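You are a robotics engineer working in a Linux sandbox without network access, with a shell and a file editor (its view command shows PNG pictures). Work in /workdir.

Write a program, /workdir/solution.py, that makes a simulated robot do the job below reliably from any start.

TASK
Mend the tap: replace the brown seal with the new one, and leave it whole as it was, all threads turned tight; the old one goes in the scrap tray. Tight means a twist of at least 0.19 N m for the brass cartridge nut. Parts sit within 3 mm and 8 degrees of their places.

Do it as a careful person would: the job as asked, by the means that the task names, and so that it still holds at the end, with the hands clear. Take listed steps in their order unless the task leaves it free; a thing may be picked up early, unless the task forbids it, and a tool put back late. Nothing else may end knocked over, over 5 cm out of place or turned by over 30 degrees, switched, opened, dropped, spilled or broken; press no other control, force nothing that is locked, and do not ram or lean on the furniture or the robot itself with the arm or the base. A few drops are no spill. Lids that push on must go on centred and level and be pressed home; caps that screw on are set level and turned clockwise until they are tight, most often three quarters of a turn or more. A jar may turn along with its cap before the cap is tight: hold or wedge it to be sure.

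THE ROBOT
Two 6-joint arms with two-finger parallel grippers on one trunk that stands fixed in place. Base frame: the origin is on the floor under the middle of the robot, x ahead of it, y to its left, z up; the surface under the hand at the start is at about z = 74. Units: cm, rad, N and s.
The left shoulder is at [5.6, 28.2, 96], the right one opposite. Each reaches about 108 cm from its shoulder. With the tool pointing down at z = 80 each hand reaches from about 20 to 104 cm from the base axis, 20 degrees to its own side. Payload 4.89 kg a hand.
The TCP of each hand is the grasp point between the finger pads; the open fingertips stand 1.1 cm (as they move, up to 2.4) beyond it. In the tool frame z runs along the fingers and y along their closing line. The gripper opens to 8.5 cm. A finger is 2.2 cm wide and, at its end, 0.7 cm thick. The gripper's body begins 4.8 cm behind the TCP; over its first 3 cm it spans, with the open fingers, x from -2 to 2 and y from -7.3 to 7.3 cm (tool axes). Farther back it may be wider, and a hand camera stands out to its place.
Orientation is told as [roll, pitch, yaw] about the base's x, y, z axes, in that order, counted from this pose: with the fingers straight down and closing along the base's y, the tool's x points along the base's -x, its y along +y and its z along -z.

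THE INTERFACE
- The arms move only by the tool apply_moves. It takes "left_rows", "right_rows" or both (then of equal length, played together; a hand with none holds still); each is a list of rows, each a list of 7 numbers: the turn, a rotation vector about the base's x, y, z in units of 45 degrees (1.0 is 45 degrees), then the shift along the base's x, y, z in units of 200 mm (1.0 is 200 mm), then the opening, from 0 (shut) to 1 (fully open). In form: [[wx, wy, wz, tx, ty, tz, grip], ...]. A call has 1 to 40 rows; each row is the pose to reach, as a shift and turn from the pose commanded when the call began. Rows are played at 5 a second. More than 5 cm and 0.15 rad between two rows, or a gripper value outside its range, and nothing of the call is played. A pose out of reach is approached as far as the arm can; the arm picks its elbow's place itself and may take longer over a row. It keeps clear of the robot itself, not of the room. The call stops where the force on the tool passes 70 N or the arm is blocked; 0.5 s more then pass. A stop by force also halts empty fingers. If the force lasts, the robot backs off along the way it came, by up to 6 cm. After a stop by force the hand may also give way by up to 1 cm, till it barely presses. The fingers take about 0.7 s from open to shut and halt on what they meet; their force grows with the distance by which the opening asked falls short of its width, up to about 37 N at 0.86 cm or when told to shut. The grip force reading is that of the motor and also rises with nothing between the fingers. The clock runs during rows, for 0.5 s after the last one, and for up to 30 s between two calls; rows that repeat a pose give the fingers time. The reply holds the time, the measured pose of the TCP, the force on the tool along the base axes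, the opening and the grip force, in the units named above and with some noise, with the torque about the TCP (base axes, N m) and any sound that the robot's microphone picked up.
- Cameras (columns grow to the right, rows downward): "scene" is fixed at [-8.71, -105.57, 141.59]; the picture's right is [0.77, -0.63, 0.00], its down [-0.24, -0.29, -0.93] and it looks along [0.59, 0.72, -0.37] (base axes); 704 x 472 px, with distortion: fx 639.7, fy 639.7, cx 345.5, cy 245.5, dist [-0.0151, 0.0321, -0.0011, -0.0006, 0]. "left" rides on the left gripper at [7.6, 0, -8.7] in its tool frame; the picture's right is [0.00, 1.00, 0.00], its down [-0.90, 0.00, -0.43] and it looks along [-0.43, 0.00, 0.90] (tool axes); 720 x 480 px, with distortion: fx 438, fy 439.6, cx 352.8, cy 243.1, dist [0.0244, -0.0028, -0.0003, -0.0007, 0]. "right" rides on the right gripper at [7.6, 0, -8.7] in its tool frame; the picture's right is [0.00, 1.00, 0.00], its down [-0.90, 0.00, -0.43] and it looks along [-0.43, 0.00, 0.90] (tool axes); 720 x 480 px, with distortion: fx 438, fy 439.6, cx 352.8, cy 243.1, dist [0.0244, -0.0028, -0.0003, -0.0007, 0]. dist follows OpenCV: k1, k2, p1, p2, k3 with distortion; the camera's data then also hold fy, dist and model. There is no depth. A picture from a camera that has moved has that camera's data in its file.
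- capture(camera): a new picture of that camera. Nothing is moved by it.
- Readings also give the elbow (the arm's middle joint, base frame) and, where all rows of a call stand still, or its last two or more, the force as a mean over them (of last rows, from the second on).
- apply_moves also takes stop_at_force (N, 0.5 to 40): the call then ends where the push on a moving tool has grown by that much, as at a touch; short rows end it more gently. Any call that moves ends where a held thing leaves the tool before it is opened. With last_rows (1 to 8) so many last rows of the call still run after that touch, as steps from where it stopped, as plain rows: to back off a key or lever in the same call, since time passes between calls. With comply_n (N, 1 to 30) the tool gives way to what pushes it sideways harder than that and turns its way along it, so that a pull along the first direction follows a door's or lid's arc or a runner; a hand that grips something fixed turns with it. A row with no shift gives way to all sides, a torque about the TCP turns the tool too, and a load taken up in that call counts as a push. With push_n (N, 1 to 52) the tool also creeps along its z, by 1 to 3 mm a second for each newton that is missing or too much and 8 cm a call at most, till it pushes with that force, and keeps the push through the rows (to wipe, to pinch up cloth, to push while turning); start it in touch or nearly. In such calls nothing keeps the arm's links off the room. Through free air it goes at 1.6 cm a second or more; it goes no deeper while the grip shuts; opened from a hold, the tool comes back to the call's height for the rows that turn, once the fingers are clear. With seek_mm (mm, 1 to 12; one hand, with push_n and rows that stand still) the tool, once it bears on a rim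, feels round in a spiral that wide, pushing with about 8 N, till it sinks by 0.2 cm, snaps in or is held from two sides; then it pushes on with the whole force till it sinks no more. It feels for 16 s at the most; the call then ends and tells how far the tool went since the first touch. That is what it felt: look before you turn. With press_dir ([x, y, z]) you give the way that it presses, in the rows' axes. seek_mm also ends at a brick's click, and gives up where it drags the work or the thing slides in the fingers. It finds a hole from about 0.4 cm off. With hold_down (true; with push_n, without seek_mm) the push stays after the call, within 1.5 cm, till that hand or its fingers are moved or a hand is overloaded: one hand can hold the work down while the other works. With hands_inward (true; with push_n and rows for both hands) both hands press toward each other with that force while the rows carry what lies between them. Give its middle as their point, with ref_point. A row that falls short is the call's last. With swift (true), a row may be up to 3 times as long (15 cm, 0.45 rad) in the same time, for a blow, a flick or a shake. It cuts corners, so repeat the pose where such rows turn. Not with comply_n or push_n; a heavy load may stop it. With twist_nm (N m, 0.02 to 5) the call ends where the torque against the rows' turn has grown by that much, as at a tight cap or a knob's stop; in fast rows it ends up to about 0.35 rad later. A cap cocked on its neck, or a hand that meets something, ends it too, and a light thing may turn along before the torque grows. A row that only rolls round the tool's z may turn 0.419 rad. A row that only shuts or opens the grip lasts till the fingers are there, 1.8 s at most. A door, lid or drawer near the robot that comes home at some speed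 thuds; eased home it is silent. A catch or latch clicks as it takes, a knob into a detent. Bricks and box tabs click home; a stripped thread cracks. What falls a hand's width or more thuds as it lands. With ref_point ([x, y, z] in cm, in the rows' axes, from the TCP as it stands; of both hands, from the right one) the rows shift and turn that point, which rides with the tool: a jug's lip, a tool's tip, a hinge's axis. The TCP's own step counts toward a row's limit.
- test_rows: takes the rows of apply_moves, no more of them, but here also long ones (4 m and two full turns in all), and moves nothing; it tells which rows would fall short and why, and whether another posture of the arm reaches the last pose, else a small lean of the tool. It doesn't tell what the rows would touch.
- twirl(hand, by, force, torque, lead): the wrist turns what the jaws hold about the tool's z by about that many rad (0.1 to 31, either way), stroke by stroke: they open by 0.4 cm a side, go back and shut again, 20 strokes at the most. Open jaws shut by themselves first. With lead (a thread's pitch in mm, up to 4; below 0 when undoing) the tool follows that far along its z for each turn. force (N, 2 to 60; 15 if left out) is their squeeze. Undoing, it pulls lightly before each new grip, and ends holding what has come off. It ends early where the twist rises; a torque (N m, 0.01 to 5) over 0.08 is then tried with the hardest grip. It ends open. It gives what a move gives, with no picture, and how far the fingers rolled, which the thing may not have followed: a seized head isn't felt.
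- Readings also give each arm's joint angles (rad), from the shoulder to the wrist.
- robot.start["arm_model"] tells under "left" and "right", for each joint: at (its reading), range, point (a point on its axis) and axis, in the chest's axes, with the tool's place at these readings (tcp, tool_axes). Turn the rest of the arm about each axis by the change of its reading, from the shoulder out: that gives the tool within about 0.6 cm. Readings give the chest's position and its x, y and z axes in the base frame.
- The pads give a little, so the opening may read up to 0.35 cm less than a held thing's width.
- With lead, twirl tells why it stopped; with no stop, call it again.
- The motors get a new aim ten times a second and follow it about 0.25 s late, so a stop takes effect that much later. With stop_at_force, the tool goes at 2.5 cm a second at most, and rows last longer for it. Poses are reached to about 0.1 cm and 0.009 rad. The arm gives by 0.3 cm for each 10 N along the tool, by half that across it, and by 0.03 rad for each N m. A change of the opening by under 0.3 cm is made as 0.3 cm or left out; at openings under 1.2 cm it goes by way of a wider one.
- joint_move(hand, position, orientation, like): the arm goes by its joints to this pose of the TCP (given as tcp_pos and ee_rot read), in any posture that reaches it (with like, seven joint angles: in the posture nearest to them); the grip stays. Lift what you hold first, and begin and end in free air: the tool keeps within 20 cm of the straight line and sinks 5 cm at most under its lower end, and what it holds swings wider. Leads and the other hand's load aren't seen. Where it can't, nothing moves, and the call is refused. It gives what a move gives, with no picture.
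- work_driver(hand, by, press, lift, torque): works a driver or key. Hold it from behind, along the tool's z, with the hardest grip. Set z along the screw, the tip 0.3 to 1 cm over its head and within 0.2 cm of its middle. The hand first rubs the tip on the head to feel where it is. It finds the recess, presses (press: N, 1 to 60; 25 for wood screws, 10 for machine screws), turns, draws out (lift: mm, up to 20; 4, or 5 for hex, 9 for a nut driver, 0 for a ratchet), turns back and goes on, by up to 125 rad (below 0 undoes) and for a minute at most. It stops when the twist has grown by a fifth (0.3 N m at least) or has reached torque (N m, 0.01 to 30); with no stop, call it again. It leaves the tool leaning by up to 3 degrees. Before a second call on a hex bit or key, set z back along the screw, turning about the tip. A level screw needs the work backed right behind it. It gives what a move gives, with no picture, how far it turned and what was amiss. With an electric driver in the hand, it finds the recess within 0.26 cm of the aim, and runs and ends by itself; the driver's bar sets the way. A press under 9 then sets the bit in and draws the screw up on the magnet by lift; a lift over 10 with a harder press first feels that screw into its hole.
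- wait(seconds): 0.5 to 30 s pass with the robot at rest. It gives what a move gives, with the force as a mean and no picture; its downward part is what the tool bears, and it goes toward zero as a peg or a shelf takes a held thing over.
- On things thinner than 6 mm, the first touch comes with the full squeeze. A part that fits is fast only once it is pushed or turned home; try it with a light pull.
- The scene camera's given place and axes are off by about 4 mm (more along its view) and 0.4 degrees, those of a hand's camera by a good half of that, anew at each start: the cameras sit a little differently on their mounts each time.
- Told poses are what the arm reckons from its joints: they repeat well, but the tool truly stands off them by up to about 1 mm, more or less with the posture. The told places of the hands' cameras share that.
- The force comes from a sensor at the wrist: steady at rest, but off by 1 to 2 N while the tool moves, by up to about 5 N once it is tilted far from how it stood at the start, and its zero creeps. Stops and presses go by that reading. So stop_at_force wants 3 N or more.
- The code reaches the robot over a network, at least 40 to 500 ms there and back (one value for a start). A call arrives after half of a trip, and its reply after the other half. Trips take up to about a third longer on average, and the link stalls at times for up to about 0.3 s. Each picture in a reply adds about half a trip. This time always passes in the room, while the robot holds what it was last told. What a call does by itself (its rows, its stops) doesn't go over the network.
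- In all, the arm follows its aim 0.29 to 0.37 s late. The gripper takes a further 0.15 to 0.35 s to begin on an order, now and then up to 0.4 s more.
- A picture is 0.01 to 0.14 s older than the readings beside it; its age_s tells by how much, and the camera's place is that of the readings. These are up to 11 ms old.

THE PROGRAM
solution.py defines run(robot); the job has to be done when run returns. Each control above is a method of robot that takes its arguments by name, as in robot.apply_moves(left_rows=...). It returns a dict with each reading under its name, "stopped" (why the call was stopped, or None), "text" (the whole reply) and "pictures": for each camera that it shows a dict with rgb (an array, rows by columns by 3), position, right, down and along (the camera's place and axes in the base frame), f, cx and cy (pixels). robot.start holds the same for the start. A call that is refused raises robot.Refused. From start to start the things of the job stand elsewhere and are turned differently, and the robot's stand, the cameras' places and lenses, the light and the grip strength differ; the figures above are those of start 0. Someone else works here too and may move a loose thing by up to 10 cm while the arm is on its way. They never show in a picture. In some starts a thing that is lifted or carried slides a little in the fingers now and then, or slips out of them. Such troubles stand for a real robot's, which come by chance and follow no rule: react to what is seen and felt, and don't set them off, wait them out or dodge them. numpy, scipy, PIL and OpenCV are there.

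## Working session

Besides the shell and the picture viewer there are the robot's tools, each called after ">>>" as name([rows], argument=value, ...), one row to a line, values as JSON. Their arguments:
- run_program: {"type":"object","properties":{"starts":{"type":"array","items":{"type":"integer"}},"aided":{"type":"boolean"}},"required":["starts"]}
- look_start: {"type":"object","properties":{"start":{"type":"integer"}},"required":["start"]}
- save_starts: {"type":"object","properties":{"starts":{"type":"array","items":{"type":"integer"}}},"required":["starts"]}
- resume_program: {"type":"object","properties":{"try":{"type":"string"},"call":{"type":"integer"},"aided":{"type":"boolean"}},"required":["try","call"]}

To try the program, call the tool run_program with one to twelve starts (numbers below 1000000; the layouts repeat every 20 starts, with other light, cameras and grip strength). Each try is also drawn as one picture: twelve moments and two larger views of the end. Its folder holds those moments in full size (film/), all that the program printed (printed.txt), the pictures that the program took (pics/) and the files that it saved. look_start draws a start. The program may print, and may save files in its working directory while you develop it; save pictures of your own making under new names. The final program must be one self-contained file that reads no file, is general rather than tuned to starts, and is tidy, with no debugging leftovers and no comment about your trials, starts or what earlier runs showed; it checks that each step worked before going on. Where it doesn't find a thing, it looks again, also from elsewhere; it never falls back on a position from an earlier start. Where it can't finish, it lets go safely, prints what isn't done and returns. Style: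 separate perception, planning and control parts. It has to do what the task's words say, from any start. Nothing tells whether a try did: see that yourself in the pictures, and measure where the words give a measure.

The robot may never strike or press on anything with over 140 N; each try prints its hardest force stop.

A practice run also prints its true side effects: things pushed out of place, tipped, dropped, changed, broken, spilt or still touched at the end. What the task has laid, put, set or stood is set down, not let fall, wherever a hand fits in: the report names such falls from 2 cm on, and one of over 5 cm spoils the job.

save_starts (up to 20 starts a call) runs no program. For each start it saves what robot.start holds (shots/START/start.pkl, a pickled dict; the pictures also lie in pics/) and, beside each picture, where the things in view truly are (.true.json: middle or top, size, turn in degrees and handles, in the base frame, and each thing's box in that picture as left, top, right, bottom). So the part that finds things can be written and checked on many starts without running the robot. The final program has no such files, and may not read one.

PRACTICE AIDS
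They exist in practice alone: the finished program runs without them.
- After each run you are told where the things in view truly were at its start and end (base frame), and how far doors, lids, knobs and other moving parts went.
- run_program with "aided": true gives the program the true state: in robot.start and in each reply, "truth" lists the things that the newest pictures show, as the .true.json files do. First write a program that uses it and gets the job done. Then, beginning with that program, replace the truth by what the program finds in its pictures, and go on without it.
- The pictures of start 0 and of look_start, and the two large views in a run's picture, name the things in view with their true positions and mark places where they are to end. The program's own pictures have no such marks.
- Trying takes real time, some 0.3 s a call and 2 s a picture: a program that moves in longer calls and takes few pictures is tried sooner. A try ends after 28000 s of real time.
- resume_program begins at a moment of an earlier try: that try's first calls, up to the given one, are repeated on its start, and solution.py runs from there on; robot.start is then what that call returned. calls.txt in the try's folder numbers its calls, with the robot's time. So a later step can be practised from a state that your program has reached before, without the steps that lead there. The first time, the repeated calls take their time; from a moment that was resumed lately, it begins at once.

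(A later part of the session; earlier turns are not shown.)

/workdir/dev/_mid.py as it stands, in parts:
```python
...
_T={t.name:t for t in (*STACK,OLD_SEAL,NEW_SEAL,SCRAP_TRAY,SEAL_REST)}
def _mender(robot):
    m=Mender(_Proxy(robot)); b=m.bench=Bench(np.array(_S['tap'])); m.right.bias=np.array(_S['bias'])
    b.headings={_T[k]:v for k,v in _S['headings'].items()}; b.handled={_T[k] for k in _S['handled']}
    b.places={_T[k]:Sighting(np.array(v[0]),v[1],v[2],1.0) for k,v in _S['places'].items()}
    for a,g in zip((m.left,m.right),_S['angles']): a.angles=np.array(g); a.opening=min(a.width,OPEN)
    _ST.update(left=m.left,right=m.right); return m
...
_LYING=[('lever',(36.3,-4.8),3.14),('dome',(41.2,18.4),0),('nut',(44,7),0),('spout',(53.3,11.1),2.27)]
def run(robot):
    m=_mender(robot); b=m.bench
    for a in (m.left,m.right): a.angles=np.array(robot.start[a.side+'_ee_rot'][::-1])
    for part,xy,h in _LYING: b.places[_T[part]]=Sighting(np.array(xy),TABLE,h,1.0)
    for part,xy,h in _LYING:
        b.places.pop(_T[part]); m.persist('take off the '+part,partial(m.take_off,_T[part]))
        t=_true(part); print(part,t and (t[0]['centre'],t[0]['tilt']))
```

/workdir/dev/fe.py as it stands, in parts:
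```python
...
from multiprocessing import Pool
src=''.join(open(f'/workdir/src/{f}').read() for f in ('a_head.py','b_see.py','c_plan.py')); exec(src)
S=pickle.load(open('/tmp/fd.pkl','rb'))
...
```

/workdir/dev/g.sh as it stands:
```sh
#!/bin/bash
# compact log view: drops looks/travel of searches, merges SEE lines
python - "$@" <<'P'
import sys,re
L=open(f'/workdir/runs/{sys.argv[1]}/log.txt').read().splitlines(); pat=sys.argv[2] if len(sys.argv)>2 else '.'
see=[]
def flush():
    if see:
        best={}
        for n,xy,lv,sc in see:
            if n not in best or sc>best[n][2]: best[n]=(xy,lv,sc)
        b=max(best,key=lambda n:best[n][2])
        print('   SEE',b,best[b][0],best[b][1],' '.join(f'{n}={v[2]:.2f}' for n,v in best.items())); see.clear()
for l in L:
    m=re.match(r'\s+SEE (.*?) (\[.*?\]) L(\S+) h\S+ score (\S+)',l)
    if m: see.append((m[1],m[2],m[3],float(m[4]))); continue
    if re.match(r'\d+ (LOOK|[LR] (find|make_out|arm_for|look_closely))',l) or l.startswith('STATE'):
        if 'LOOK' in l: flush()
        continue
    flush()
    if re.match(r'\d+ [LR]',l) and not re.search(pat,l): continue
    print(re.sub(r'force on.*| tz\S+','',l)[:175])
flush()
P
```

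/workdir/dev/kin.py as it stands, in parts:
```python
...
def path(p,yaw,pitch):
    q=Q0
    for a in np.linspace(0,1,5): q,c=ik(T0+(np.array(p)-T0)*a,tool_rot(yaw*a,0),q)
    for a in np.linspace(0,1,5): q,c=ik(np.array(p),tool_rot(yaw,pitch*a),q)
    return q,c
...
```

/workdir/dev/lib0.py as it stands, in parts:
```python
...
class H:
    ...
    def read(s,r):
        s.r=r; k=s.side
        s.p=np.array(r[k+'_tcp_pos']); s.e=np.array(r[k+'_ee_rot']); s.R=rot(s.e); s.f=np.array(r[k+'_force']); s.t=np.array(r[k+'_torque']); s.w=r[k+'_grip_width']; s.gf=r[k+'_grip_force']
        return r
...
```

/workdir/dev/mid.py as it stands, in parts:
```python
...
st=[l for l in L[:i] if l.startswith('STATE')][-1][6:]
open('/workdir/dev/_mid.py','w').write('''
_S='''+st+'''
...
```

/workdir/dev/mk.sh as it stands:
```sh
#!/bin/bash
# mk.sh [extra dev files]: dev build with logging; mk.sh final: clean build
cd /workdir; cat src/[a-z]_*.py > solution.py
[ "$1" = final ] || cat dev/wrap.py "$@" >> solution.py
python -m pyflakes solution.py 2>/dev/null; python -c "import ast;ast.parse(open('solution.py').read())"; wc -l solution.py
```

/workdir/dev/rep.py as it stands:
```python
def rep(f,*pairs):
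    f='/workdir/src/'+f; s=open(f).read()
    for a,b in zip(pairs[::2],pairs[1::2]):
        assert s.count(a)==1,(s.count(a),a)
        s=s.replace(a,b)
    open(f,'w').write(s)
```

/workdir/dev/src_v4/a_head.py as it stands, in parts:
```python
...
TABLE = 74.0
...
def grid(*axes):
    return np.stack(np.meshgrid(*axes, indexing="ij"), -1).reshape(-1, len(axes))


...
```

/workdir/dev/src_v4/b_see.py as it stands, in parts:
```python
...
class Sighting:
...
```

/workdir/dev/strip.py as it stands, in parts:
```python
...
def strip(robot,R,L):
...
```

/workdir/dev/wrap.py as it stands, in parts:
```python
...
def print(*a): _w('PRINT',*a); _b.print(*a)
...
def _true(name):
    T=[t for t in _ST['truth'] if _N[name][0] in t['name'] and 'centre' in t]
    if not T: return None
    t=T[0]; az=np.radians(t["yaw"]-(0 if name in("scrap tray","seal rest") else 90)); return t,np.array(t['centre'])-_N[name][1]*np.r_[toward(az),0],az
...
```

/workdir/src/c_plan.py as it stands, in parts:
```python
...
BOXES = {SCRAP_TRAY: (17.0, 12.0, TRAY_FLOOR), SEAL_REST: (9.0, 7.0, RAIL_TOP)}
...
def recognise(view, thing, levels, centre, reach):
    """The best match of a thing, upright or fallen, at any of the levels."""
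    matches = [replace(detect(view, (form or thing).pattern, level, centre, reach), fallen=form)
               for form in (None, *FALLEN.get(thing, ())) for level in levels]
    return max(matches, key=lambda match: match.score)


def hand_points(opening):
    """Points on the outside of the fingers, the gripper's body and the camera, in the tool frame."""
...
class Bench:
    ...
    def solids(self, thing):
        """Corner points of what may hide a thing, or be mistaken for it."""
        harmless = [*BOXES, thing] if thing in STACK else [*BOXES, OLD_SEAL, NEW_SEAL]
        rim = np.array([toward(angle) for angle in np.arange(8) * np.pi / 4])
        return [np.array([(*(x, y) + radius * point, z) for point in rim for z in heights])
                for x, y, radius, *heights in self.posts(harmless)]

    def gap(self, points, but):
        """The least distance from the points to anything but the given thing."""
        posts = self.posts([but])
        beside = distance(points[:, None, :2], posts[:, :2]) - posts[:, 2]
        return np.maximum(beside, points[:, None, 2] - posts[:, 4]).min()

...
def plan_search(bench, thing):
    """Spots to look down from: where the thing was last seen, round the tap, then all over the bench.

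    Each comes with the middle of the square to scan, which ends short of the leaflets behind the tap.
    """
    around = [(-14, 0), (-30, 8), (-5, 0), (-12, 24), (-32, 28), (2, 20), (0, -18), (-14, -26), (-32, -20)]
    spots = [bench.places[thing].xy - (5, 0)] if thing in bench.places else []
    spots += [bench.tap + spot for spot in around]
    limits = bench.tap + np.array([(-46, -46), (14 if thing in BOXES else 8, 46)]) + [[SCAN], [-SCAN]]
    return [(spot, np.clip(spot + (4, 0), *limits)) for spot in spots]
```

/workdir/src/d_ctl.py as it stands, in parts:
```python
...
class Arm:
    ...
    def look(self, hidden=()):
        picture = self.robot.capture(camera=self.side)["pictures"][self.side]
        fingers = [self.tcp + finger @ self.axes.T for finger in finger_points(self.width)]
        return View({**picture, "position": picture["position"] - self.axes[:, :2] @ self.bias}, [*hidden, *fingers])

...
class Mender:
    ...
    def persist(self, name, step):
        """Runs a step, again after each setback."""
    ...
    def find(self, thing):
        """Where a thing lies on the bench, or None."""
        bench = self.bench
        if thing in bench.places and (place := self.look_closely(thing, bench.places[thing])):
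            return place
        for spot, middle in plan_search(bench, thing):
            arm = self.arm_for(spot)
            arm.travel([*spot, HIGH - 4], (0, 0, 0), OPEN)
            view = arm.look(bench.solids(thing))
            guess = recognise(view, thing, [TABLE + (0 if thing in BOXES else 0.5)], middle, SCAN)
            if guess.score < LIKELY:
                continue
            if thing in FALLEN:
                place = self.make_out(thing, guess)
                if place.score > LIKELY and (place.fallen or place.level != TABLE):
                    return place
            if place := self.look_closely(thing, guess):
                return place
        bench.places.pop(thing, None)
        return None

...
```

```bash
cd /workdir; for r in 049_start625 050_start221 050_start1029 050_start1635; do echo $r; grep -B1 -E "^PRINT" runs/$r/log.txt | cut -c1-110 | grep -v "^--" | tail -22; done
```

```text
049_start625
195 R hand_over 392.8 p[33.96, -7.53, 112.02] e[0.0, -0.0, 0.0] f[0.4, -0.5, -0.7] tz0.02 a0.0 w2.01 g41.7 [34
PRINT lever <class '<run_path>.Setback'>
272 LOOK 
PRINT upturned lever [29.8, 0.7, 75.7] 90 90.0
286 LOOK 
PRINT upturned dome [40.0, 13.0, 75.8] 180 3.0
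300 LOOK 
PRINT upturned nut [44.0, 2.0, 75.5] 180 11.0
314 LOOK 
PRINT upturned spout [53.2, 7.8, 75.7] 178 36.0
328 LOOK 
PRINT lever <class 'KeyError'>
373 L lay_down 821.1 p[52.41, 8.21, 81.4] e[0.0, 0.0, -0.86] f[0.4, -0.6, -2.6] tz0.0 a0.0 w1.41 g41.6 [55.51,
PRINT spout <class '<run_path>.Setback'>
391 LOOK 
PRINT side lever [29.8, 0.7, 75.7] 90 90.0
405 LOOK 
PRINT side dome [41.1, 13.8, 76.8] 90 90.0
419 LOOK 
PRINT side nut [44.0, 1.9, 76.5] 90 180.0
433 LOOK 
PRINT side spout [50.3, 9.7, 76.1] 90 131.0
050_start221
213 LOOK 
PRINT upturned lever [44. -9.] ([40.6, -9.0, 75.3], 180, 90.0)
227 LOOK 
PRINT upturned dome [40. 13.] ([40.0, 13.0, 75.8], 180, 0.0)
241 LOOK 
PRINT upturned nut [43.9  2. ] ([44.0, 1.9, 75.5], 180, 10.0)
255 LOOK 
PRINT upturned spout [55.9  4. ] ([52.9, 7.6, 75.7], 178, 40.0)
332 L lay_down 818.2 p[52.25, 8.13, 81.46] e[-0.0, 0.0, -0.87] f[0.8, -0.2, -1.8] tz-0.01 a0.0 w1.4 g30.5 [55.
PRINT spout <class '<run_path>.Setback'>
   TEXT ['right hand out of reach, approached as far as the arm can: row 1 (row 1: the arm would meet the othe
PRINT dome <class '<run_path>.Setback'>
050_start1029
213 LOOK 
PRINT upturned lever [39.  -3.9] None
227 LOOK 
PRINT upturned dome [35.  18.1] None
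241 LOOK 
PRINT upturned nut [39.  7.] None
255 LOOK 
PRINT upturned spout [51.  9.] None
331 L lay_down 819.4 p[47.42, 13.21, 81.54] e[0.0, -0.01, -0.87] f[-1.1, 2.7, 7.4] tz0.04 a0.0 w1.39 g37.0   
PRINT spout <class '<run_path>.Setback'>
   TEXT ['right hand out of reach, approached as far as the arm can: row 1 (row 1: the arm would meet the othe
PRINT dome <class '<run_path>.Setback'>
050_start1635
19 R lay_down 42.7 p[48.99, -8.94, 95.03] e[-0.0, 0.0, -0.01] f[-0.2, 0.1, -0.2] tz0.01 a0.0 w3.24 g1.8 [48.03
PRINT Trying again to take off the lever: it slipped out of the fingers.
243 LOOK 
PRINT upturned lever [49.  -8.9] ([45.7, -9.0, 75.3], 180, 90.0)
257 LOOK 
PRINT upturned dome [45.  13.1] ([45.0, 13.1, 75.8], 180, 0.0)
271 LOOK 
PRINT upturned nut [49.  2.] ([49.0, 2.1, 75.5], 180, 11.0)
285 LOOK 
PRINT upturned spout [61.  4.] ([57.9, 7.7, 75.7], 178, 40.0)
316 L lay_down 785.4 p[43.6, -8.92, 81.6] e[-0.01, -0.0, -0.01] f[-0.6, -2.0, 7.1] tz-0.13 a0.0 w0.68 g35.9 [4
PRINT lever <class '<run_path>.Setback'>
361 L lay_down 917.8 p[57.41, 8.27, 81.44] e[-0.0, 0.0, -0.88] f[1.2, 0.8, -3.0] tz-0.02 a0.0 w1.4 g35.5 [60.4
PRINT spout <class '<run_path>.Setback'>
   TEXT ['right hand out of reach, approached as far as the arm can: row 1 (row 1: the arm would meet the othe
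PRINT dome <class '<run_path>.Setback'>
```

```bash
cd /workdir; for r in 049_start625 050_start221 050_start1029 050_start1635; do echo $r; grep -c STATE runs/$r/log.txt; wc -l < runs/$r/calls.txt; tail -2 runs/$r/calls.txt; tail -1 runs/$r/log.txt | cut -c1-60; done; grep -E "^(25[4-9]|26[0-9]|27[0-2]) " runs/050_start221/log.txt | cut -c1-100;  grep -E "^(26[6-9]|27[0-2]) " runs/050_start221/calls.txt
```

```text
049_start625
7
444
443 949.8 s apply_moves
444 949.9 s capture
444 LOOK 
050_start221
7
340
339 831.5 s apply_moves
340 832.5 s apply_moves
   TEXT ['left hand out of reach, approached as far as the a
050_start1029
7
339
338 833.1 s apply_moves
339 834.2 s apply_moves
   TEXT ['left hand out of reach, approached as far as the a
050_start1635
7
369
368 931.8 s apply_moves
369 932.9 s apply_moves
   TEXT ['left hand out of reach, approached as far as the a
254 R  618.1 p[43.93, 0.02, 104.99] e[0.0, 0.0, 0.0] f[0.6, 0.3, -0.8] tz-0.02 a8.5 w8.51 g0.1 [49.9
255 LOOK 
256 R  622.2 p[55.92, 3.97, 95.01] e[0.0, -0.0, -1.7] f[0.0, 0.8, 0.0] tz-0.01 a8.5 w8.51 g0.0 [49.9
257 R  623.4 p[55.93, 3.97, 94.0] e[0.0, -0.0, -1.7] f[0.7, 0.4, 0.2] tz0.0 a8.5 w8.51 g0.1 [49.91, 
258 LOOK 
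259 R  624.9 p[55.92, 3.99, 95.0] e[0.0, -0.0, -1.7] f[0.1, 0.8, -0.2] tz-0.02 a8.5 w8.51 g0.0 [49.9
260 R  629.1 p[55.91, 4.02, 95.02] e[0.01, 0.0, 0.3] f[0.3, 0.7, -0.8] tz-0.02 a8.5 w8.51 g0.0 [49.9
261 R  630.3 p[55.91, 3.99, 94.0] e[0.01, 0.0, 0.3] f[0.1, 0.5, 0.2] tz0.0 a8.5 w8.51 g0.0 [49.91, 1
262 LOOK 
263 R  631.8 p[55.91, 4.01, 94.99] e[0.01, 0.0, 0.3] f[0.8, 0.3, -0.5] tz-0.01 a8.5 w8.51 g0.1 [49.9
264 R  635.2 p[55.92, 4.02, 95.02] e[0.0, 0.0, 1.7] f[-0.1, 0.8, -0.1] tz-0.02 a8.5 w8.51 g0.0 [49.9
265 R  636.4 p[55.92, 4.0, 93.98] e[0.0, 0.0, 1.7] f[0.7, 0.5, 0.3] tz0.0 a8.5 w8.51 g0.1 [49.91, 11
266 LOOK 
267 R reach_for 637.9 p[55.93, 4.0, 94.98] e[0.0, 0.0, 1.7] f[0.2, 0.2, -0.2] tz-0.01 a8.5 w8.51 g0.
268 R reach_for 641.8 p[44.09, -9.03, 94.99] e[0.0, 0.0, -0.01] f[0.1, 0.7, -0.3] tz0.0 a6.4 w6.41 g
269 R reach_for 644.2 p[44.07, -9.01, 81.09] e[0.0, 0.0, -0.0] f[-0.2, 0.7, 0.6] tz0.0 a6.4 w6.41 g0
270 R reach_for 647.0 p[44.08, -9.01, 76.58] e[0.0, 0.0, -0.0] f[-0.2, 0.7, 0.4] tz-0.01 a6.4 w6.41 
271 R pick_anyhow 649.6 p[44.08, -9.01, 76.59] e[0.0, 0.0, -0.0] f[0.1, 0.4, 0.4] tz-0.01 a0.0 w4.4 
272 R hand_over 652.1 p[44.03, -9.03, 94.98] e[0.0, 0.0, -0.0] f[0.1, 1.0, -1.5] tz-0.01 a0.0 w4.4 g
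266 636.6 s capture
267 637.9 s apply_moves
268 641.8 s apply_moves
269 644.2 s apply_moves
270 647.0 s apply_moves
271 649.6 s apply_moves
272 652.1 s apply_moves
```

```bash
cd /workdir; python - <<'P'
S={}
lying={'050_start221':(636.6,[('lever',(44,-9),3.14),('dome',(40,13),0),('nut',(44,2),0),('spout',(55.9,4),2.27)]),
'050_start1029':(None,[('lever',(39,-3.9),3.14),('dome',(35,18.1),0),('nut',(39,7),0),('spout',(51,9),2.27)]),
'050_start1635':(None,[('lever',(49,-8.9),3.14),('dome',(45,13.1),0),('nut',(49,2),0),('spout',(61,4),2.27)]),
'049_start625':(949.9,[('lever',(29.8,-2.6),1.57),('dome',(41.1,13.8),0),('nut',(44,1.9),0),('spout',(53.5,6),2.27)])}
calls={'050_start221':266,'050_start1029':266,'050_start1635':296,'049_start625':444}
for r,(t,l) in lying.items():
    L=open(f'runs/{r}/log.txt').read().splitlines()
    st=eval([x for x in L if x.startswith('STATE')][-1][6:])
    c=[x for x in open(f'runs/{r}/calls.txt') if x.startswith(f'{calls[r]} ')][0]; print(r,c.strip())
    S[float(c.split()[1])]=(st,l)
body=open('dev/_mid.py').read()
head=body[body.index('_T='):body.index('_LYING=')]
open('dev/x8.py','w').write('_SS='+repr(S)+'\n'+head+'''
def run(robot):
    global _S
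    _S,lying=_SS[min(_SS,key=lambda t:abs(t-robot.start['time_s']))]
    m=_mender(robot); b=m.bench
    for a in (m.left,m.right): a.angles=np.array(robot.start[a.side+'_ee_rot'][::-1])
    for part,xy,h in lying: b.places[_T[part]]=Sighting(np.array(xy),TABLE,h,1.0)
    for part,xy,h in lying:
        b.places.pop(_T[part]); m.persist('take off the '+part,partial(m.take_off,_T[part]))
        t=_true(part); print(part,t and (t[0]['centre'],t[0]['tilt']))
''')
P
dev/mk.sh dev/x8.py
```

```text
050_start221 266 636.6 s capture
050_start1029 266 638.8 s capture
050_start1635 296 731.2 s capture
049_start625 444 949.9 s capture
1297 solution.py
```

>>> resume_program(try="049_start625", call=444, aided=true)

```text
start 625: the program ran to its end; ended at 1655 s after 265 calls; force stops 0; side effects: none; picture: runs/054_start625/film.png
truly, at the start (base frame, cm): new seal middle [57.0, -24.3, 75.7], turned -86.0 degrees; chrome spout middle [65.0, -2.4, 81.0], turned -140.0 degrees; white bearing ring middle [68.0, -6.0, 83.2], turned -90.0 degrees; chrome dome middle [68.0, -6.0, 85.4], turned -90.0 degrees; tap lever middle [64.7, -6.0, 88.7], turned -90.0 degrees; brown seal middle [68.0, -6.0, 79.0], turned -90.0 degrees; scrap tray top [71.0, 24.0, 74.4], turned -90.0 degrees; scrap tray middle [71.0, 24.0, 75.2], turned -90.0 degrees; seal rest middle [57.0, -24.3, 74.7], turned -86.0 degrees
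truly, at the end (base frame, cm): chrome spout middle [53.4, 7.9, 75.7], turned -146.0 degrees; white bearing ring middle [54.9, -7.0, 74.3], turned -90.0 degrees; chrome dome middle [38.0, 12.9, 75.8], turned -108.0 degrees; brass cartridge nut middle [44.1, 2.0, 75.5], turned -100.0 degrees; tap lever middle [40.8, -9.0, 75.3], turned -92.0 degrees; brown seal middle [68.0, -6.0, 78.9], turned -90.0 degrees; scrap tray top [71.0, 24.0, 74.4], turned -90.0 degrees; scrap tray middle [71.0, 24.0, 75.2], turned -90.0 degrees; seal rest middle [57.0, -24.3, 74.7], turned -86.0 degrees; flow meter middle [61.2, 57.5, 79.3], turned -90.0 degrees; flow meter middle [61.2, 50.9, 79.3], turned -90.0 degrees; flow meter middle [61.2, 64.1, 79.3], turned -90.0 degrees; brass air vent middle [67.6, 57.5, 79.1], turned -90.0 degrees; brass air vent middle [67.6, 50.9, 79.1], turned -90.0 degrees; flow meter middle [67.6, 64.1, 79.3], turned -90.0 degrees; tap leaflet middle [87.3, -31.6, 87.3], turned -101.0 degrees
Trying again to take off the lever: it still lies the wrong way up.
lever ([40.8, -9.0, 75.3], 0)
Trying again to take off the dome: the fingers did not find it.
dome ([38.0, 12.9, 75.8], 0)
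Trying again to take off the nut: it still lies the wrong way up.
nut ([44.1, 2.0, 75.5], 0)
spout ([53.4, 7.9, 75.7], 1)
```

>>> resume_program(try="050_start221", call=266, aided=true)

```text
start 221: the program ran to its end; ended at 1412 s after 291 calls; force stops 0; side effects: none; picture: runs/055_start221/film.png
truly, at the start (base frame, cm): new seal middle [65.6, -23.4, 75.7], turned -105.0 degrees; chrome spout middle [65.0, -2.4, 81.0], turned -140.0 degrees; white bearing ring middle [68.0, -6.0, 83.2], turned -90.0 degrees; chrome dome middle [68.0, -6.0, 85.4], turned -90.0 degrees; tap lever middle [64.7, -6.0, 88.7], turned -90.0 degrees; brown seal middle [68.0, -6.0, 79.0], turned -90.0 degrees; scrap tray top [71.0, 24.0, 74.4], turned -90.0 degrees; seal rest middle [65.6, -23.4, 74.7], turned -105.0 degrees
truly, at the end (base frame, cm): new seal middle [65.6, -23.4, 75.7], turned -105.0 degrees; chrome spout middle [52.8, 7.4, 75.7], turned -137.0 degrees; white bearing ring middle [55.0, -6.9, 74.3], turned -90.0 degrees; chrome dome middle [39.9, 13.0, 75.8], turned -88.0 degrees; brass cartridge nut middle [44.0, 2.1, 75.5], turned 94.0 degrees; tap lever middle [40.5, -9.0, 75.3], turned -91.0 degrees; brown seal middle [68.0, -6.0, 78.9], turned -90.0 degrees; scrap tray top [71.0, 24.0, 74.4], turned -90.0 degrees; scrap tray middle [71.0, 24.0, 75.2], turned -90.0 degrees; seal rest middle [65.6, -23.4, 74.7], turned -105.0 degrees; flow meter middle [61.2, 57.5, 79.3], turned -90.0 degrees; flow meter middle [61.2, 50.9, 79.3], turned -90.0 degrees; flow meter middle [61.2, 64.1, 79.3], turned -90.0 degrees; brass air vent middle [67.6, 57.5, 79.1], turned -90.0 degrees; brass air vent middle [67.6, 50.9, 79.1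], turned -90.0 degrees; flow meter middle [67.6, 64.1, 79.3], turned -90.0 degrees
lever ([40.5, -9.0, 75.3], 0)
dome ([39.9, 13.0, 75.8], 0)
Trying again to take off the nut: it still lies the wrong way up.
Trying again to take off the nut: the fingers did not find it.
Trying again to take off the nut: the fingers did not find it.
Trying again to take off the nut: the fingers did not find it.
Trying again to take off the nut: the fingers did not find it.
nut ([44.0, 2.1, 75.5], 0)
spout ([52.8, 7.4, 75.7], 1)
```

```bash
cd /workdir; dev/g.sh 054_start625 'xxx' | grep -vE "SEE [a-z]" | cut -c1-150; echo; sed -n '/STEP take off the nut/,/STEP take off the spout/p' runs/055_start221/log.txt > runs/055_start221/x.txt; dev/g.sh 055_start221 'pick_anyhow' | sed -n '/STEP take off the nut/,/STEP take off the spout/p' | cut -c1-170
```

```text
STEP take off the lever
   SEE J-lever@90 [29.64, -2.75] 74.0 J-lever=0.00 J-lever@180=0.31 J-lever@90=0.76
   SEE J-lever@180 [43.94, -9.17] 74.0 J-lever=0.00 J-lever@180=0.76 J-lever@90=0.26
PRINT Trying again to take off the lever: it still lies the wrong way up.
   SEE J-lever@180 [43.93, -9.17] 74.0 J-lever=0.00 J-lever@180=0.77 J-lever@90=0.26
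   SEE J-lever [44.01, -9.18] 74.0 J-lever=0.81 J-lever@180=0.49 J-lever@90=0.39
PRINT lever ([40.8, -9.0, 75.3], 0)
STEP take off the dome
   SEE J-dome@90 [80.42, -23.72] 74.6 J-dome=0.22 J-dome@180=0.08 J-dome@90=0.32
   SEE J-dome@90 [40.66, 13.71] 74.0 J-dome=0.17 J-dome@180=0.04 J-dome@90=0.80
PRINT Trying again to take off the dome: the fingers did not find it.
   SEE J-dome@90 [80.45, -23.69] 74.6 J-dome=0.22 J-dome@180=0.08 J-dome@90=0.33
   SEE J-dome@180 [37.85, 13.87] 74.0 J-dome=0.26 J-dome@180=0.79 J-dome@90=0.57
   SEE J-dome [37.94, 12.83] 74.0 J-dome=0.96 J-dome@180=0.06 J-dome@90=0.42
PRINT dome ([38.0, 12.9, 75.8], 0)
STEP take off the nut
   SEE J-nut@90 [44.04, 1.8] 74.0 J-nut=0.06 J-nut@180=0.04 J-nut@90=0.95
   SEE J-nut@180 [44.0, 1.84] 74.0 J-nut=0.21 J-nut@180=0.77 J-nut@90=0.59
PRINT Trying again to take off the nut: it still lies the wrong way up.
   SEE J-nut@180 [43.98, 1.85] 74.0 J-nut=0.21 J-nut@180=0.77 J-nut@90=0.57
   SEE J-nut [44.02, 1.87] 74.0 J-nut=0.72 J-nut@180=0.42 J-nut@90=0.52
PRINT nut ([44.1, 2.0, 75.5], 0)
STEP take off the spout
   SEE J-spout@90 [53.35, 6.17] 74.0 J-spout=0.15 J-spout@180=0.14 J-spout@90=0.64
   SEE J-spout [55.83, 3.97] 74.0 J-spout=0.64 J-spout@180=0.50 J-spout@90=0.30
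PRINT spout ([53.4, 7.9, 75.7], 1)

STEP take off the nut
   SEE nut@90 [45.23, 1.86] 74.5 nut=0.17 nut@180=0.12 nut@90=0.67
   SEE J-nut@180 [44.07, 1.85] 74.0 J-nut=0.26 J-nut@180=0.79 J-nut@90=0.61
91 R pick_anyhow 888.4 p[44.07, 1.89, 77.07] e[0.0, 0.0, 0.0] f[0.4, 0.6, 0.2] a0.0 w4.93 g30.8 [44.0, 1.9, 75.5] T180 Y-80 in[0.06, 0.01, 1.57]  
   SEE J-nut@90 [43.94, 1.95] 74.0 J-nut=0.55 J-nut@180=0.29 J-nut@90=0.59
PRINT Trying again to take off the nut: it still lies the wrong way up.
   SEE nut@90 [45.6, 0.68] 74.5 nut=0.13 nut@180=0.13 nut@90=0.62
   SEE J-nut@90 [44.08, 1.85] 74.0 J-nut=0.57 J-nut@180=0.25 J-nut@90=0.60
127 R pick_anyhow 992.0 p[44.08, 1.84, 77.53] e[0.01, 0.0, 0.89] f[-0.7, 0.9, -0.2] a0.0 w4.93 g30.8 [44.1, 1.8, 75.5] T0 Y170 in[0.02, -0.05, 2.03]  
PRINT Trying again to take off the nut: the fingers did not find it.
   SEE nut@90 [45.58, 0.51] 74.5 nut=0.19 nut@180=0.15 nut@90=0.57
   SEE J-nut@90 [44.16, 1.88] 74.0 J-nut=0.56 J-nut@180=0.27 J-nut@90=0.61
156 R pick_anyhow 1067.0 p[44.16, 1.91, 77.47] e[-0.0, 0.0, 0.64] f[0.5, 0.5, -0.4] a0.0 w4.93 g30.5 [44.1, 1.8, 75.5] T0 Y120 in[0.1, -0.05, 1.97]  
PRINT Trying again to take off the nut: the fingers did not find it.
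   SEE nut@90 [45.57, 0.84] 74.5 nut=0.14 nut@180=0.19 nut@90=0.63
   SEE J-nut@90 [44.06, 1.98] 74.0 J-nut=0.52 J-nut@180=0.22 J-nut@90=0.59
185 R pick_anyhow 1141.0 p[44.06, 2.03, 77.58] e[0.0, -0.0, 0.81] f[0.7, 1.1, 0.5] a0.0 w4.93 g31.4 [44.0, 1.9, 75.5] T0 Y83 in[0.15, -0.05, 2.08]  
PRINT Trying again to take off the nut: the fingers did not find it.
   SEE nut@90 [45.71, 0.69] 74.5 nut=0.15 nut@180=0.17 nut@90=0.57
   SEE J-nut@90 [44.24, 1.94] 74.0 J-nut=0.54 J-nut@180=0.25 J-nut@90=0.62
214 R pick_anyhow 1215.6 p[44.26, 1.93, 77.54] e[-0.0, 0.0, 0.7] f[0.6, 0.8, -0.5] a0.0 w4.93 g30.4 [44.2, 1.9, 75.5] T0 Y38 in[0.07, 0.02, 2.04]  
PRINT Trying again to take off the nut: the fingers did not find it.
   SEE nut@90 [45.7, 0.93] 74.5 nut=0.16 nut@180=0.14 nut@90=0.60
   SEE J-nut [44.08, 1.89] 74.0 J-nut=0.59 J-nut@180=0.27 J-nut@90=0.58
   SEE nut [43.96, 2.03] 74.0 nut=0.83
   SEE nut [43.91, 2.04] 74.0 nut=0.71
249 R pick_anyhow 1299.3 p[43.9, 2.11, 77.06] e[-0.0, -0.0, -0.11] f[0.9, 0.5, 0.3] a0.0 w4.93 g30.2 [44.0, 2.1, 75.5] T0 Y-2 in[-0.1, 0.0, 1.56]  
PRINT nut ([44.0, 2.1, 75.5], 0)
STEP take off the spout
```

```bash
cd /workdir; dev/g.sh 054_start625 'xxx' | grep -E "SEE dome" | head -5| cut -c1-150; python dev/m.py 054_start625 3 0.6 'dome (find|make_out)'; python - <<'P'
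from PIL import Image
im=Image.open('/workdir/pics/a.png'); im.crop((0,0,1296,576)).save('/workdir/pics/b.png')
P
```

```text
   SEE dome@90 [76.17, -19.32] 74.5 dome=0.22 dome@180=0.31 dome@90=0.68
   SEE dome [79.99, -22.19] 74.0 dome=0.45
   SEE dome@90 [40.63, 13.09] 74.5 dome=0.23 dome@180=0.16 dome@90=0.90
   SEE dome@90 [76.31, -18.97] 74.5 dome=0.21 dome@180=0.32 dome@90=0.65
   SEE dome [81.11, -18.91] 74.0 dome=0.44
19 (1296, 2016)
```

View /workdir/pics/b.png

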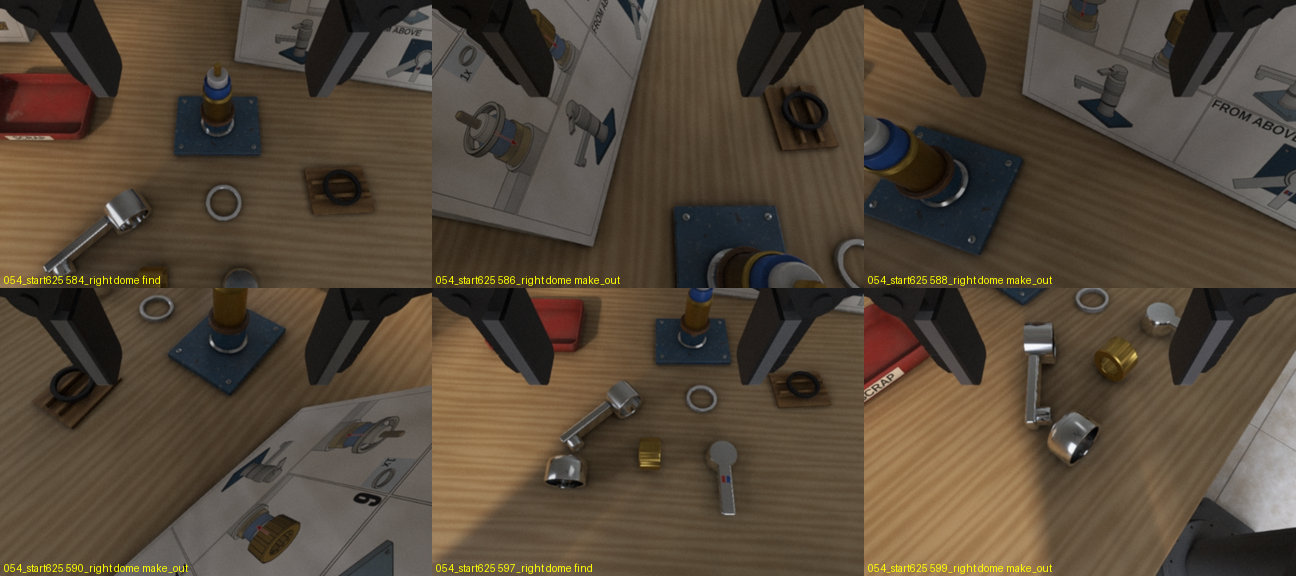

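```bash
cd /workdir; cat > /tmp/e.py <<'P'
import sys; sys.path.insert(0,'dev')
from rep import rep
rep('c_plan.py','''    """The best match of a thing, upright or fallen, at any of the levels."""''','''    """The best match of a thing, upright or fallen, at any of the levels. A barrel's cues are the least telling."""''',
'''    return max(matches, key=lambda match: match.score)


def hand_points''','''    return max(matches, key=lambda match: match.score - 0.2 * np.sin((match.fallen or thing).roll))


def hand_points''',
'''    def gap(self, points, but):''','''    def backdrop(self):
        """Corner points of the strip behind the tap, where the leaflets stand."""
        return np.array([*self.tap, TABLE]) + grid([10, 50], [-70, 70], [0])

    def gap(self, points, but):''',
'''    """Spots to look down from: where the thing was last seen, round the tap, then all over the bench.

    Each comes with the middle of the square to scan, which ends short of the leaflets behind the tap.
    """''','''    """Spots to look down from: where the thing was last seen, round the tap, then all over the bench.

    Each comes with the middle of the square to scan, which keeps to the bench.
    """''',
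'''(14 if thing in BOXES else 8, 46)''','''(14, 46)''')
rep('d_ctl.py','''            view = arm.look(bench.solids(thing))
            guess''','''            view = arm.look(bench.solids(thing) + ([] if thing in BOXES else [bench.backdrop()]))
            guess''')
P
python /tmp/e.py; dev/mk.sh dev/x8.py
```

```text
1301 solution.py
```

>>> resume_program(try="050_start1029", call=266, aided=true)

```text
start 1029: the program ran to its end; ended at 1080 s after 154 calls; force stops 0; side effects: none; picture: runs/056_start1029/film.png
truly, at the start (base frame, cm): new seal middle [66.4, -29.7, 75.7], turned -87.0 degrees; chrome spout middle [60.0, 2.6, 81.0], turned -140.0 degrees; white bearing ring middle [63.0, -1.0, 83.2], turned -90.0 degrees; chrome dome middle [63.0, -1.0, 85.4], turned -90.0 degrees; tap lever middle [59.7, -1.0, 88.7], turned -90.0 degrees; brown seal middle [63.0, -1.0, 79.0], turned -90.0 degrees; scrap tray top [66.0, 29.0, 74.4], turned -90.0 degrees; tap leaflet middle [82.7, -25.7, 87.3], turned -93.0 degrees; seal rest middle [66.4, -29.7, 74.7], turned -87.0 degrees; scrap tray middle [66.0, 29.0, 75.2], turned -90.0 degrees
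truly, at the end (base frame, cm): new seal middle [66.4, -29.7, 75.7], turned -87.0 degrees; chrome spout middle [48.2, 12.3, 75.7], turned -140.0 degrees; white bearing ring middle [50.0, -1.9, 74.3], turned -90.0 degrees; chrome dome middle [35.1, 18.1, 75.8], turned -86.0 degrees; blue cartridge middle [63.0, -1.0, 86.0], turned -90.0 degrees; brass cartridge nut middle [39.0, 7.1, 75.5], turned -105.0 degrees; tap lever middle [35.7, -3.9, 75.3], turned -91.0 degrees; brown seal middle [63.0, -1.0, 78.9], turned -90.0 degrees; scrap tray top [66.0, 29.0, 74.4], turned -90.0 degrees; scrap tray middle [66.0, 29.0, 75.2], turned -90.0 degrees; flow meter middle [56.2, 55.9, 79.3], turned -90.0 degrees; flow meter middle [56.2, 62.5, 79.3], turned -90.0 degrees; flow meter middle [56.2, 69.1, 79.3], turned -90.0 degrees; brass air vent middle [62.6, 55.9, 79.1], turned -90.0 degrees; brass air vent middle [62.6, 62.5, 79.1], turned -90.0 degrees; seal rest middle [66.4, -29.7, 74.7], turned -87.0 degrees
lever None
dome ([35.1, 18.1, 75.8], 0)
nut ([39.0, 7.1, 75.5], 0)
spout ([48.2, 12.3, 75.7], 1)
```

>>> resume_program(try="050_start1635", call=296, aided=true)

```text
start 1635: the program ran to its end; ended at 1184 s after 152 calls; force stops 0; side effects: none; picture: runs/057_start1635/film.png
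truly, at the start (base frame, cm): new seal middle [60.5, -25.1, 75.7], turned -90.0 degrees; chrome spout middle [70.0, -2.4, 81.0], turned -140.0 degrees; white bearing ring middle [73.0, -5.9, 83.2], turned -90.0 degrees; chrome dome middle [73.0, -6.0, 85.4], turned -90.0 degrees; tap lever middle [69.7, -6.0, 88.7], turned -90.0 degrees; brown seal middle [73.0, -6.0, 79.0], turned -90.0 degrees; scrap tray top [76.0, 24.0, 74.4], turned -90.0 degrees; seal rest middle [60.5, -25.1, 74.7], turned -90.0 degrees; scrap tray middle [76.0, 24.0, 75.2], turned -90.0 degrees
truly, at the end (base frame, cm): new seal middle [60.5, -25.1, 75.7], turned -90.0 degrees; chrome spout middle [58.1, 7.5, 75.7], turned -139.0 degrees; white bearing ring middle [60.0, -6.9, 74.3], turned -90.0 degrees; chrome dome middle [45.1, 13.1, 75.8], turned -97.0 degrees; blue cartridge middle [73.0, -6.0, 86.0], turned -90.0 degrees; brass cartridge nut middle [48.9, 2.1, 75.5], turned -101.0 degrees; tap lever middle [45.9, -8.9, 75.3], turned -90.0 degrees; brown seal middle [73.0, -6.0, 78.9], turned -90.0 degrees; scrap tray top [76.0, 24.0, 74.4], turned -90.0 degrees; scrap tray middle [76.0, 24.0, 75.2], turned -90.0 degrees; seal rest middle [60.5, -25.1, 74.7], turned -90.0 degrees; flow meter middle [66.2, 57.5, 79.3], turned -90.0 degrees; flow meter middle [66.2, 50.9, 79.3], turned -90.0 degrees; tap leaflet middle [100.9, -19.9, 87.3], turned -88.0 degrees
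lever ([45.9, -8.9, 75.3], 0)
dome ([45.1, 13.1, 75.8], 0)
nut ([48.9, 2.1, 75.5], 0)
spout ([58.1, 7.5, 75.7], 1)
```

```bash
cd /workdir; for r in 056_start1029 057_start1635; do dev/g.sh $r 'xxx' | cut -c1-150; done
```

```text
STEP take off the lever
   SEE lever@180 [58.08, 4.06] 74.5 lever=0.00 lever@180=0.26 lever@90=0.26
   SEE lever@180 [38.86, -3.82] 74.5 lever=0.00 lever@180=0.84 lever@90=0.35
   SEE J-lever@180 [39.13, -3.86] 74.0 J-lever=0.00 J-lever@180=0.61 J-lever@90=0.19
   SEE J-lever [38.98, -3.79] 74.0 J-lever=0.57 J-lever@180=0.40 J-lever@90=0.26
PRINT lever None
STEP take off the dome
   SEE dome [64.76, -4.71] 74.5 dome=0.17 dome@180=0.17 dome@90=0.16
   SEE dome@180 [34.83, 18.05] 74.5 dome=0.50 dome@180=0.87 dome@90=0.52
   SEE J-dome@180 [34.95, 18.21] 74.0 J-dome=0.31 J-dome@180=0.82 J-dome@90=0.44
   SEE J-dome [35.04, 18.21] 74.0 J-dome=0.97 J-dome@180=0.04 J-dome@90=0.44
PRINT dome ([35.1, 18.1, 75.8], 0)
STEP take off the nut
   SEE nut@90 [39.97, 7.26] 74.5 nut=0.14 nut@180=0.15 nut@90=0.69
   SEE J-nut@180 [39.02, 7.16] 74.0 J-nut=0.24 J-nut@180=0.69 J-nut@90=0.58
   SEE J-nut [38.99, 7.17] 74.0 J-nut=0.72 J-nut@180=0.41 J-nut@90=0.45
PRINT nut ([39.0, 7.1, 75.5], 0)
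STEP take off the spout
   SEE spout@180 [50.78, 9.13] 74.5 spout=0.56 spout@180=0.82 spout@90=0.36
   SEE J-spout@180 [50.88, 9.3] 74.0 J-spout=0.36 J-spout@180=0.68 J-spout@90=0.25
   SEE J-spout [51.09, 9.01] 74.0 J-spout=0.68 J-spout@180=0.54 J-spout@90=0.33
PRINT spout ([48.2, 12.3, 75.7], 1)
STEP take off the lever
   SEE lever@180 [68.06, -0.87] 74.5 lever=0.00 lever@180=0.29 lever@90=0.05
   SEE lever@180 [48.92, -8.62] 74.5 lever=0.00 lever@180=0.91 lever@90=0.39
   SEE J-lever@180 [48.99, -8.89] 74.0 J-lever=0.00 J-lever@180=0.86 J-lever@90=0.29
   SEE J-lever [49.17, -8.85] 74.0 J-lever=0.84 J-lever@180=0.51 J-lever@90=0.37
PRINT lever ([45.9, -8.9, 75.3], 0)
STEP take off the dome
   SEE dome@180 [60.16, -23.98] 74.5 dome=0.21 dome@180=0.33 dome@90=0.27
   SEE dome@180 [44.93, 12.94] 74.5 dome=0.59 dome@180=0.88 dome@90=0.65
   SEE J-dome@180 [44.97, 13.15] 74.0 J-dome=0.40 J-dome@180=0.86 J-dome@90=0.60
   SEE J-dome [45.0, 13.16] 74.0 J-dome=0.99 J-dome@180=0.06 J-dome@90=0.43
PRINT dome ([45.1, 13.1, 75.8], 0)
STEP take off the nut
   SEE nut@90 [50.06, 2.27] 74.5 nut=0.21 nut@180=0.24 nut@90=0.66
   SEE J-nut@180 [48.96, 2.15] 74.0 J-nut=0.25 J-nut@180=0.77 J-nut@90=0.58
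   SEE J-nut [48.87, 2.14] 74.0 J-nut=0.74 J-nut@180=0.38 J-nut@90=0.53
PRINT nut ([48.9, 2.1, 75.5], 0)
STEP take off the spout
   SEE spout@180 [60.78, 4.29] 74.5 spout=0.59 spout@180=0.79 spout@90=0.31
   SEE J-spout@180 [60.79, 4.41] 74.0 J-spout=0.48 J-spout@180=0.82 J-spout@90=0.29
   SEE J-spout [60.99, 4.18] 74.0 J-spout=0.71 J-spout@180=0.59 J-spout@90=0.20
PRINT spout ([58.1, 7.5, 75.7], 1)
```

```bash
cd /workdir; dev/mk.sh; cat dev/sum.py
```

```text
1280 solution.py
import sys,glob,re,os,numpy as np
# sum.py runprefix...: digest of dev logs
for pre in sys.argv[1:]:
  for d in sorted(glob.glob(f'/workdir/runs/{pre}*')):
    if not os.path.exists(d+'/log.txt'): continue
    L=open(d+'/log.txt').read().splitlines()
    sc={}
    for l in L:
        m=re.match(r'\s+SEE (.*?) \[[-\d., ]+\] L.*score ([-\d.]+)(?: err\[(.*?), (.*?)\])?',l)
        if m: sc.setdefault(m[1].strip("[]'"),[]).append((float(m[2]),np.hypot(float(m[3]),float(m[4])) if m[3] else np.nan))
    print(os.path.basename(d),' '.join(f"{k[:9]}:"+'/'.join(f'{s*100:.0f}'+('' if not e>0.3 else f'({e:.1f})') for s,e in v) for k,v in sc.items()))
    nut=[re.search(r'tz(\S+)',l)[1] for l in L if ' snug_up ' in l]
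    print('   nut',nut[-4:], 'snap' if any('snap' in l and 'press_lever' in l for l in L) else 'NO SNAP', 'lower calls',sum(' lower ' in l for l in L))
```

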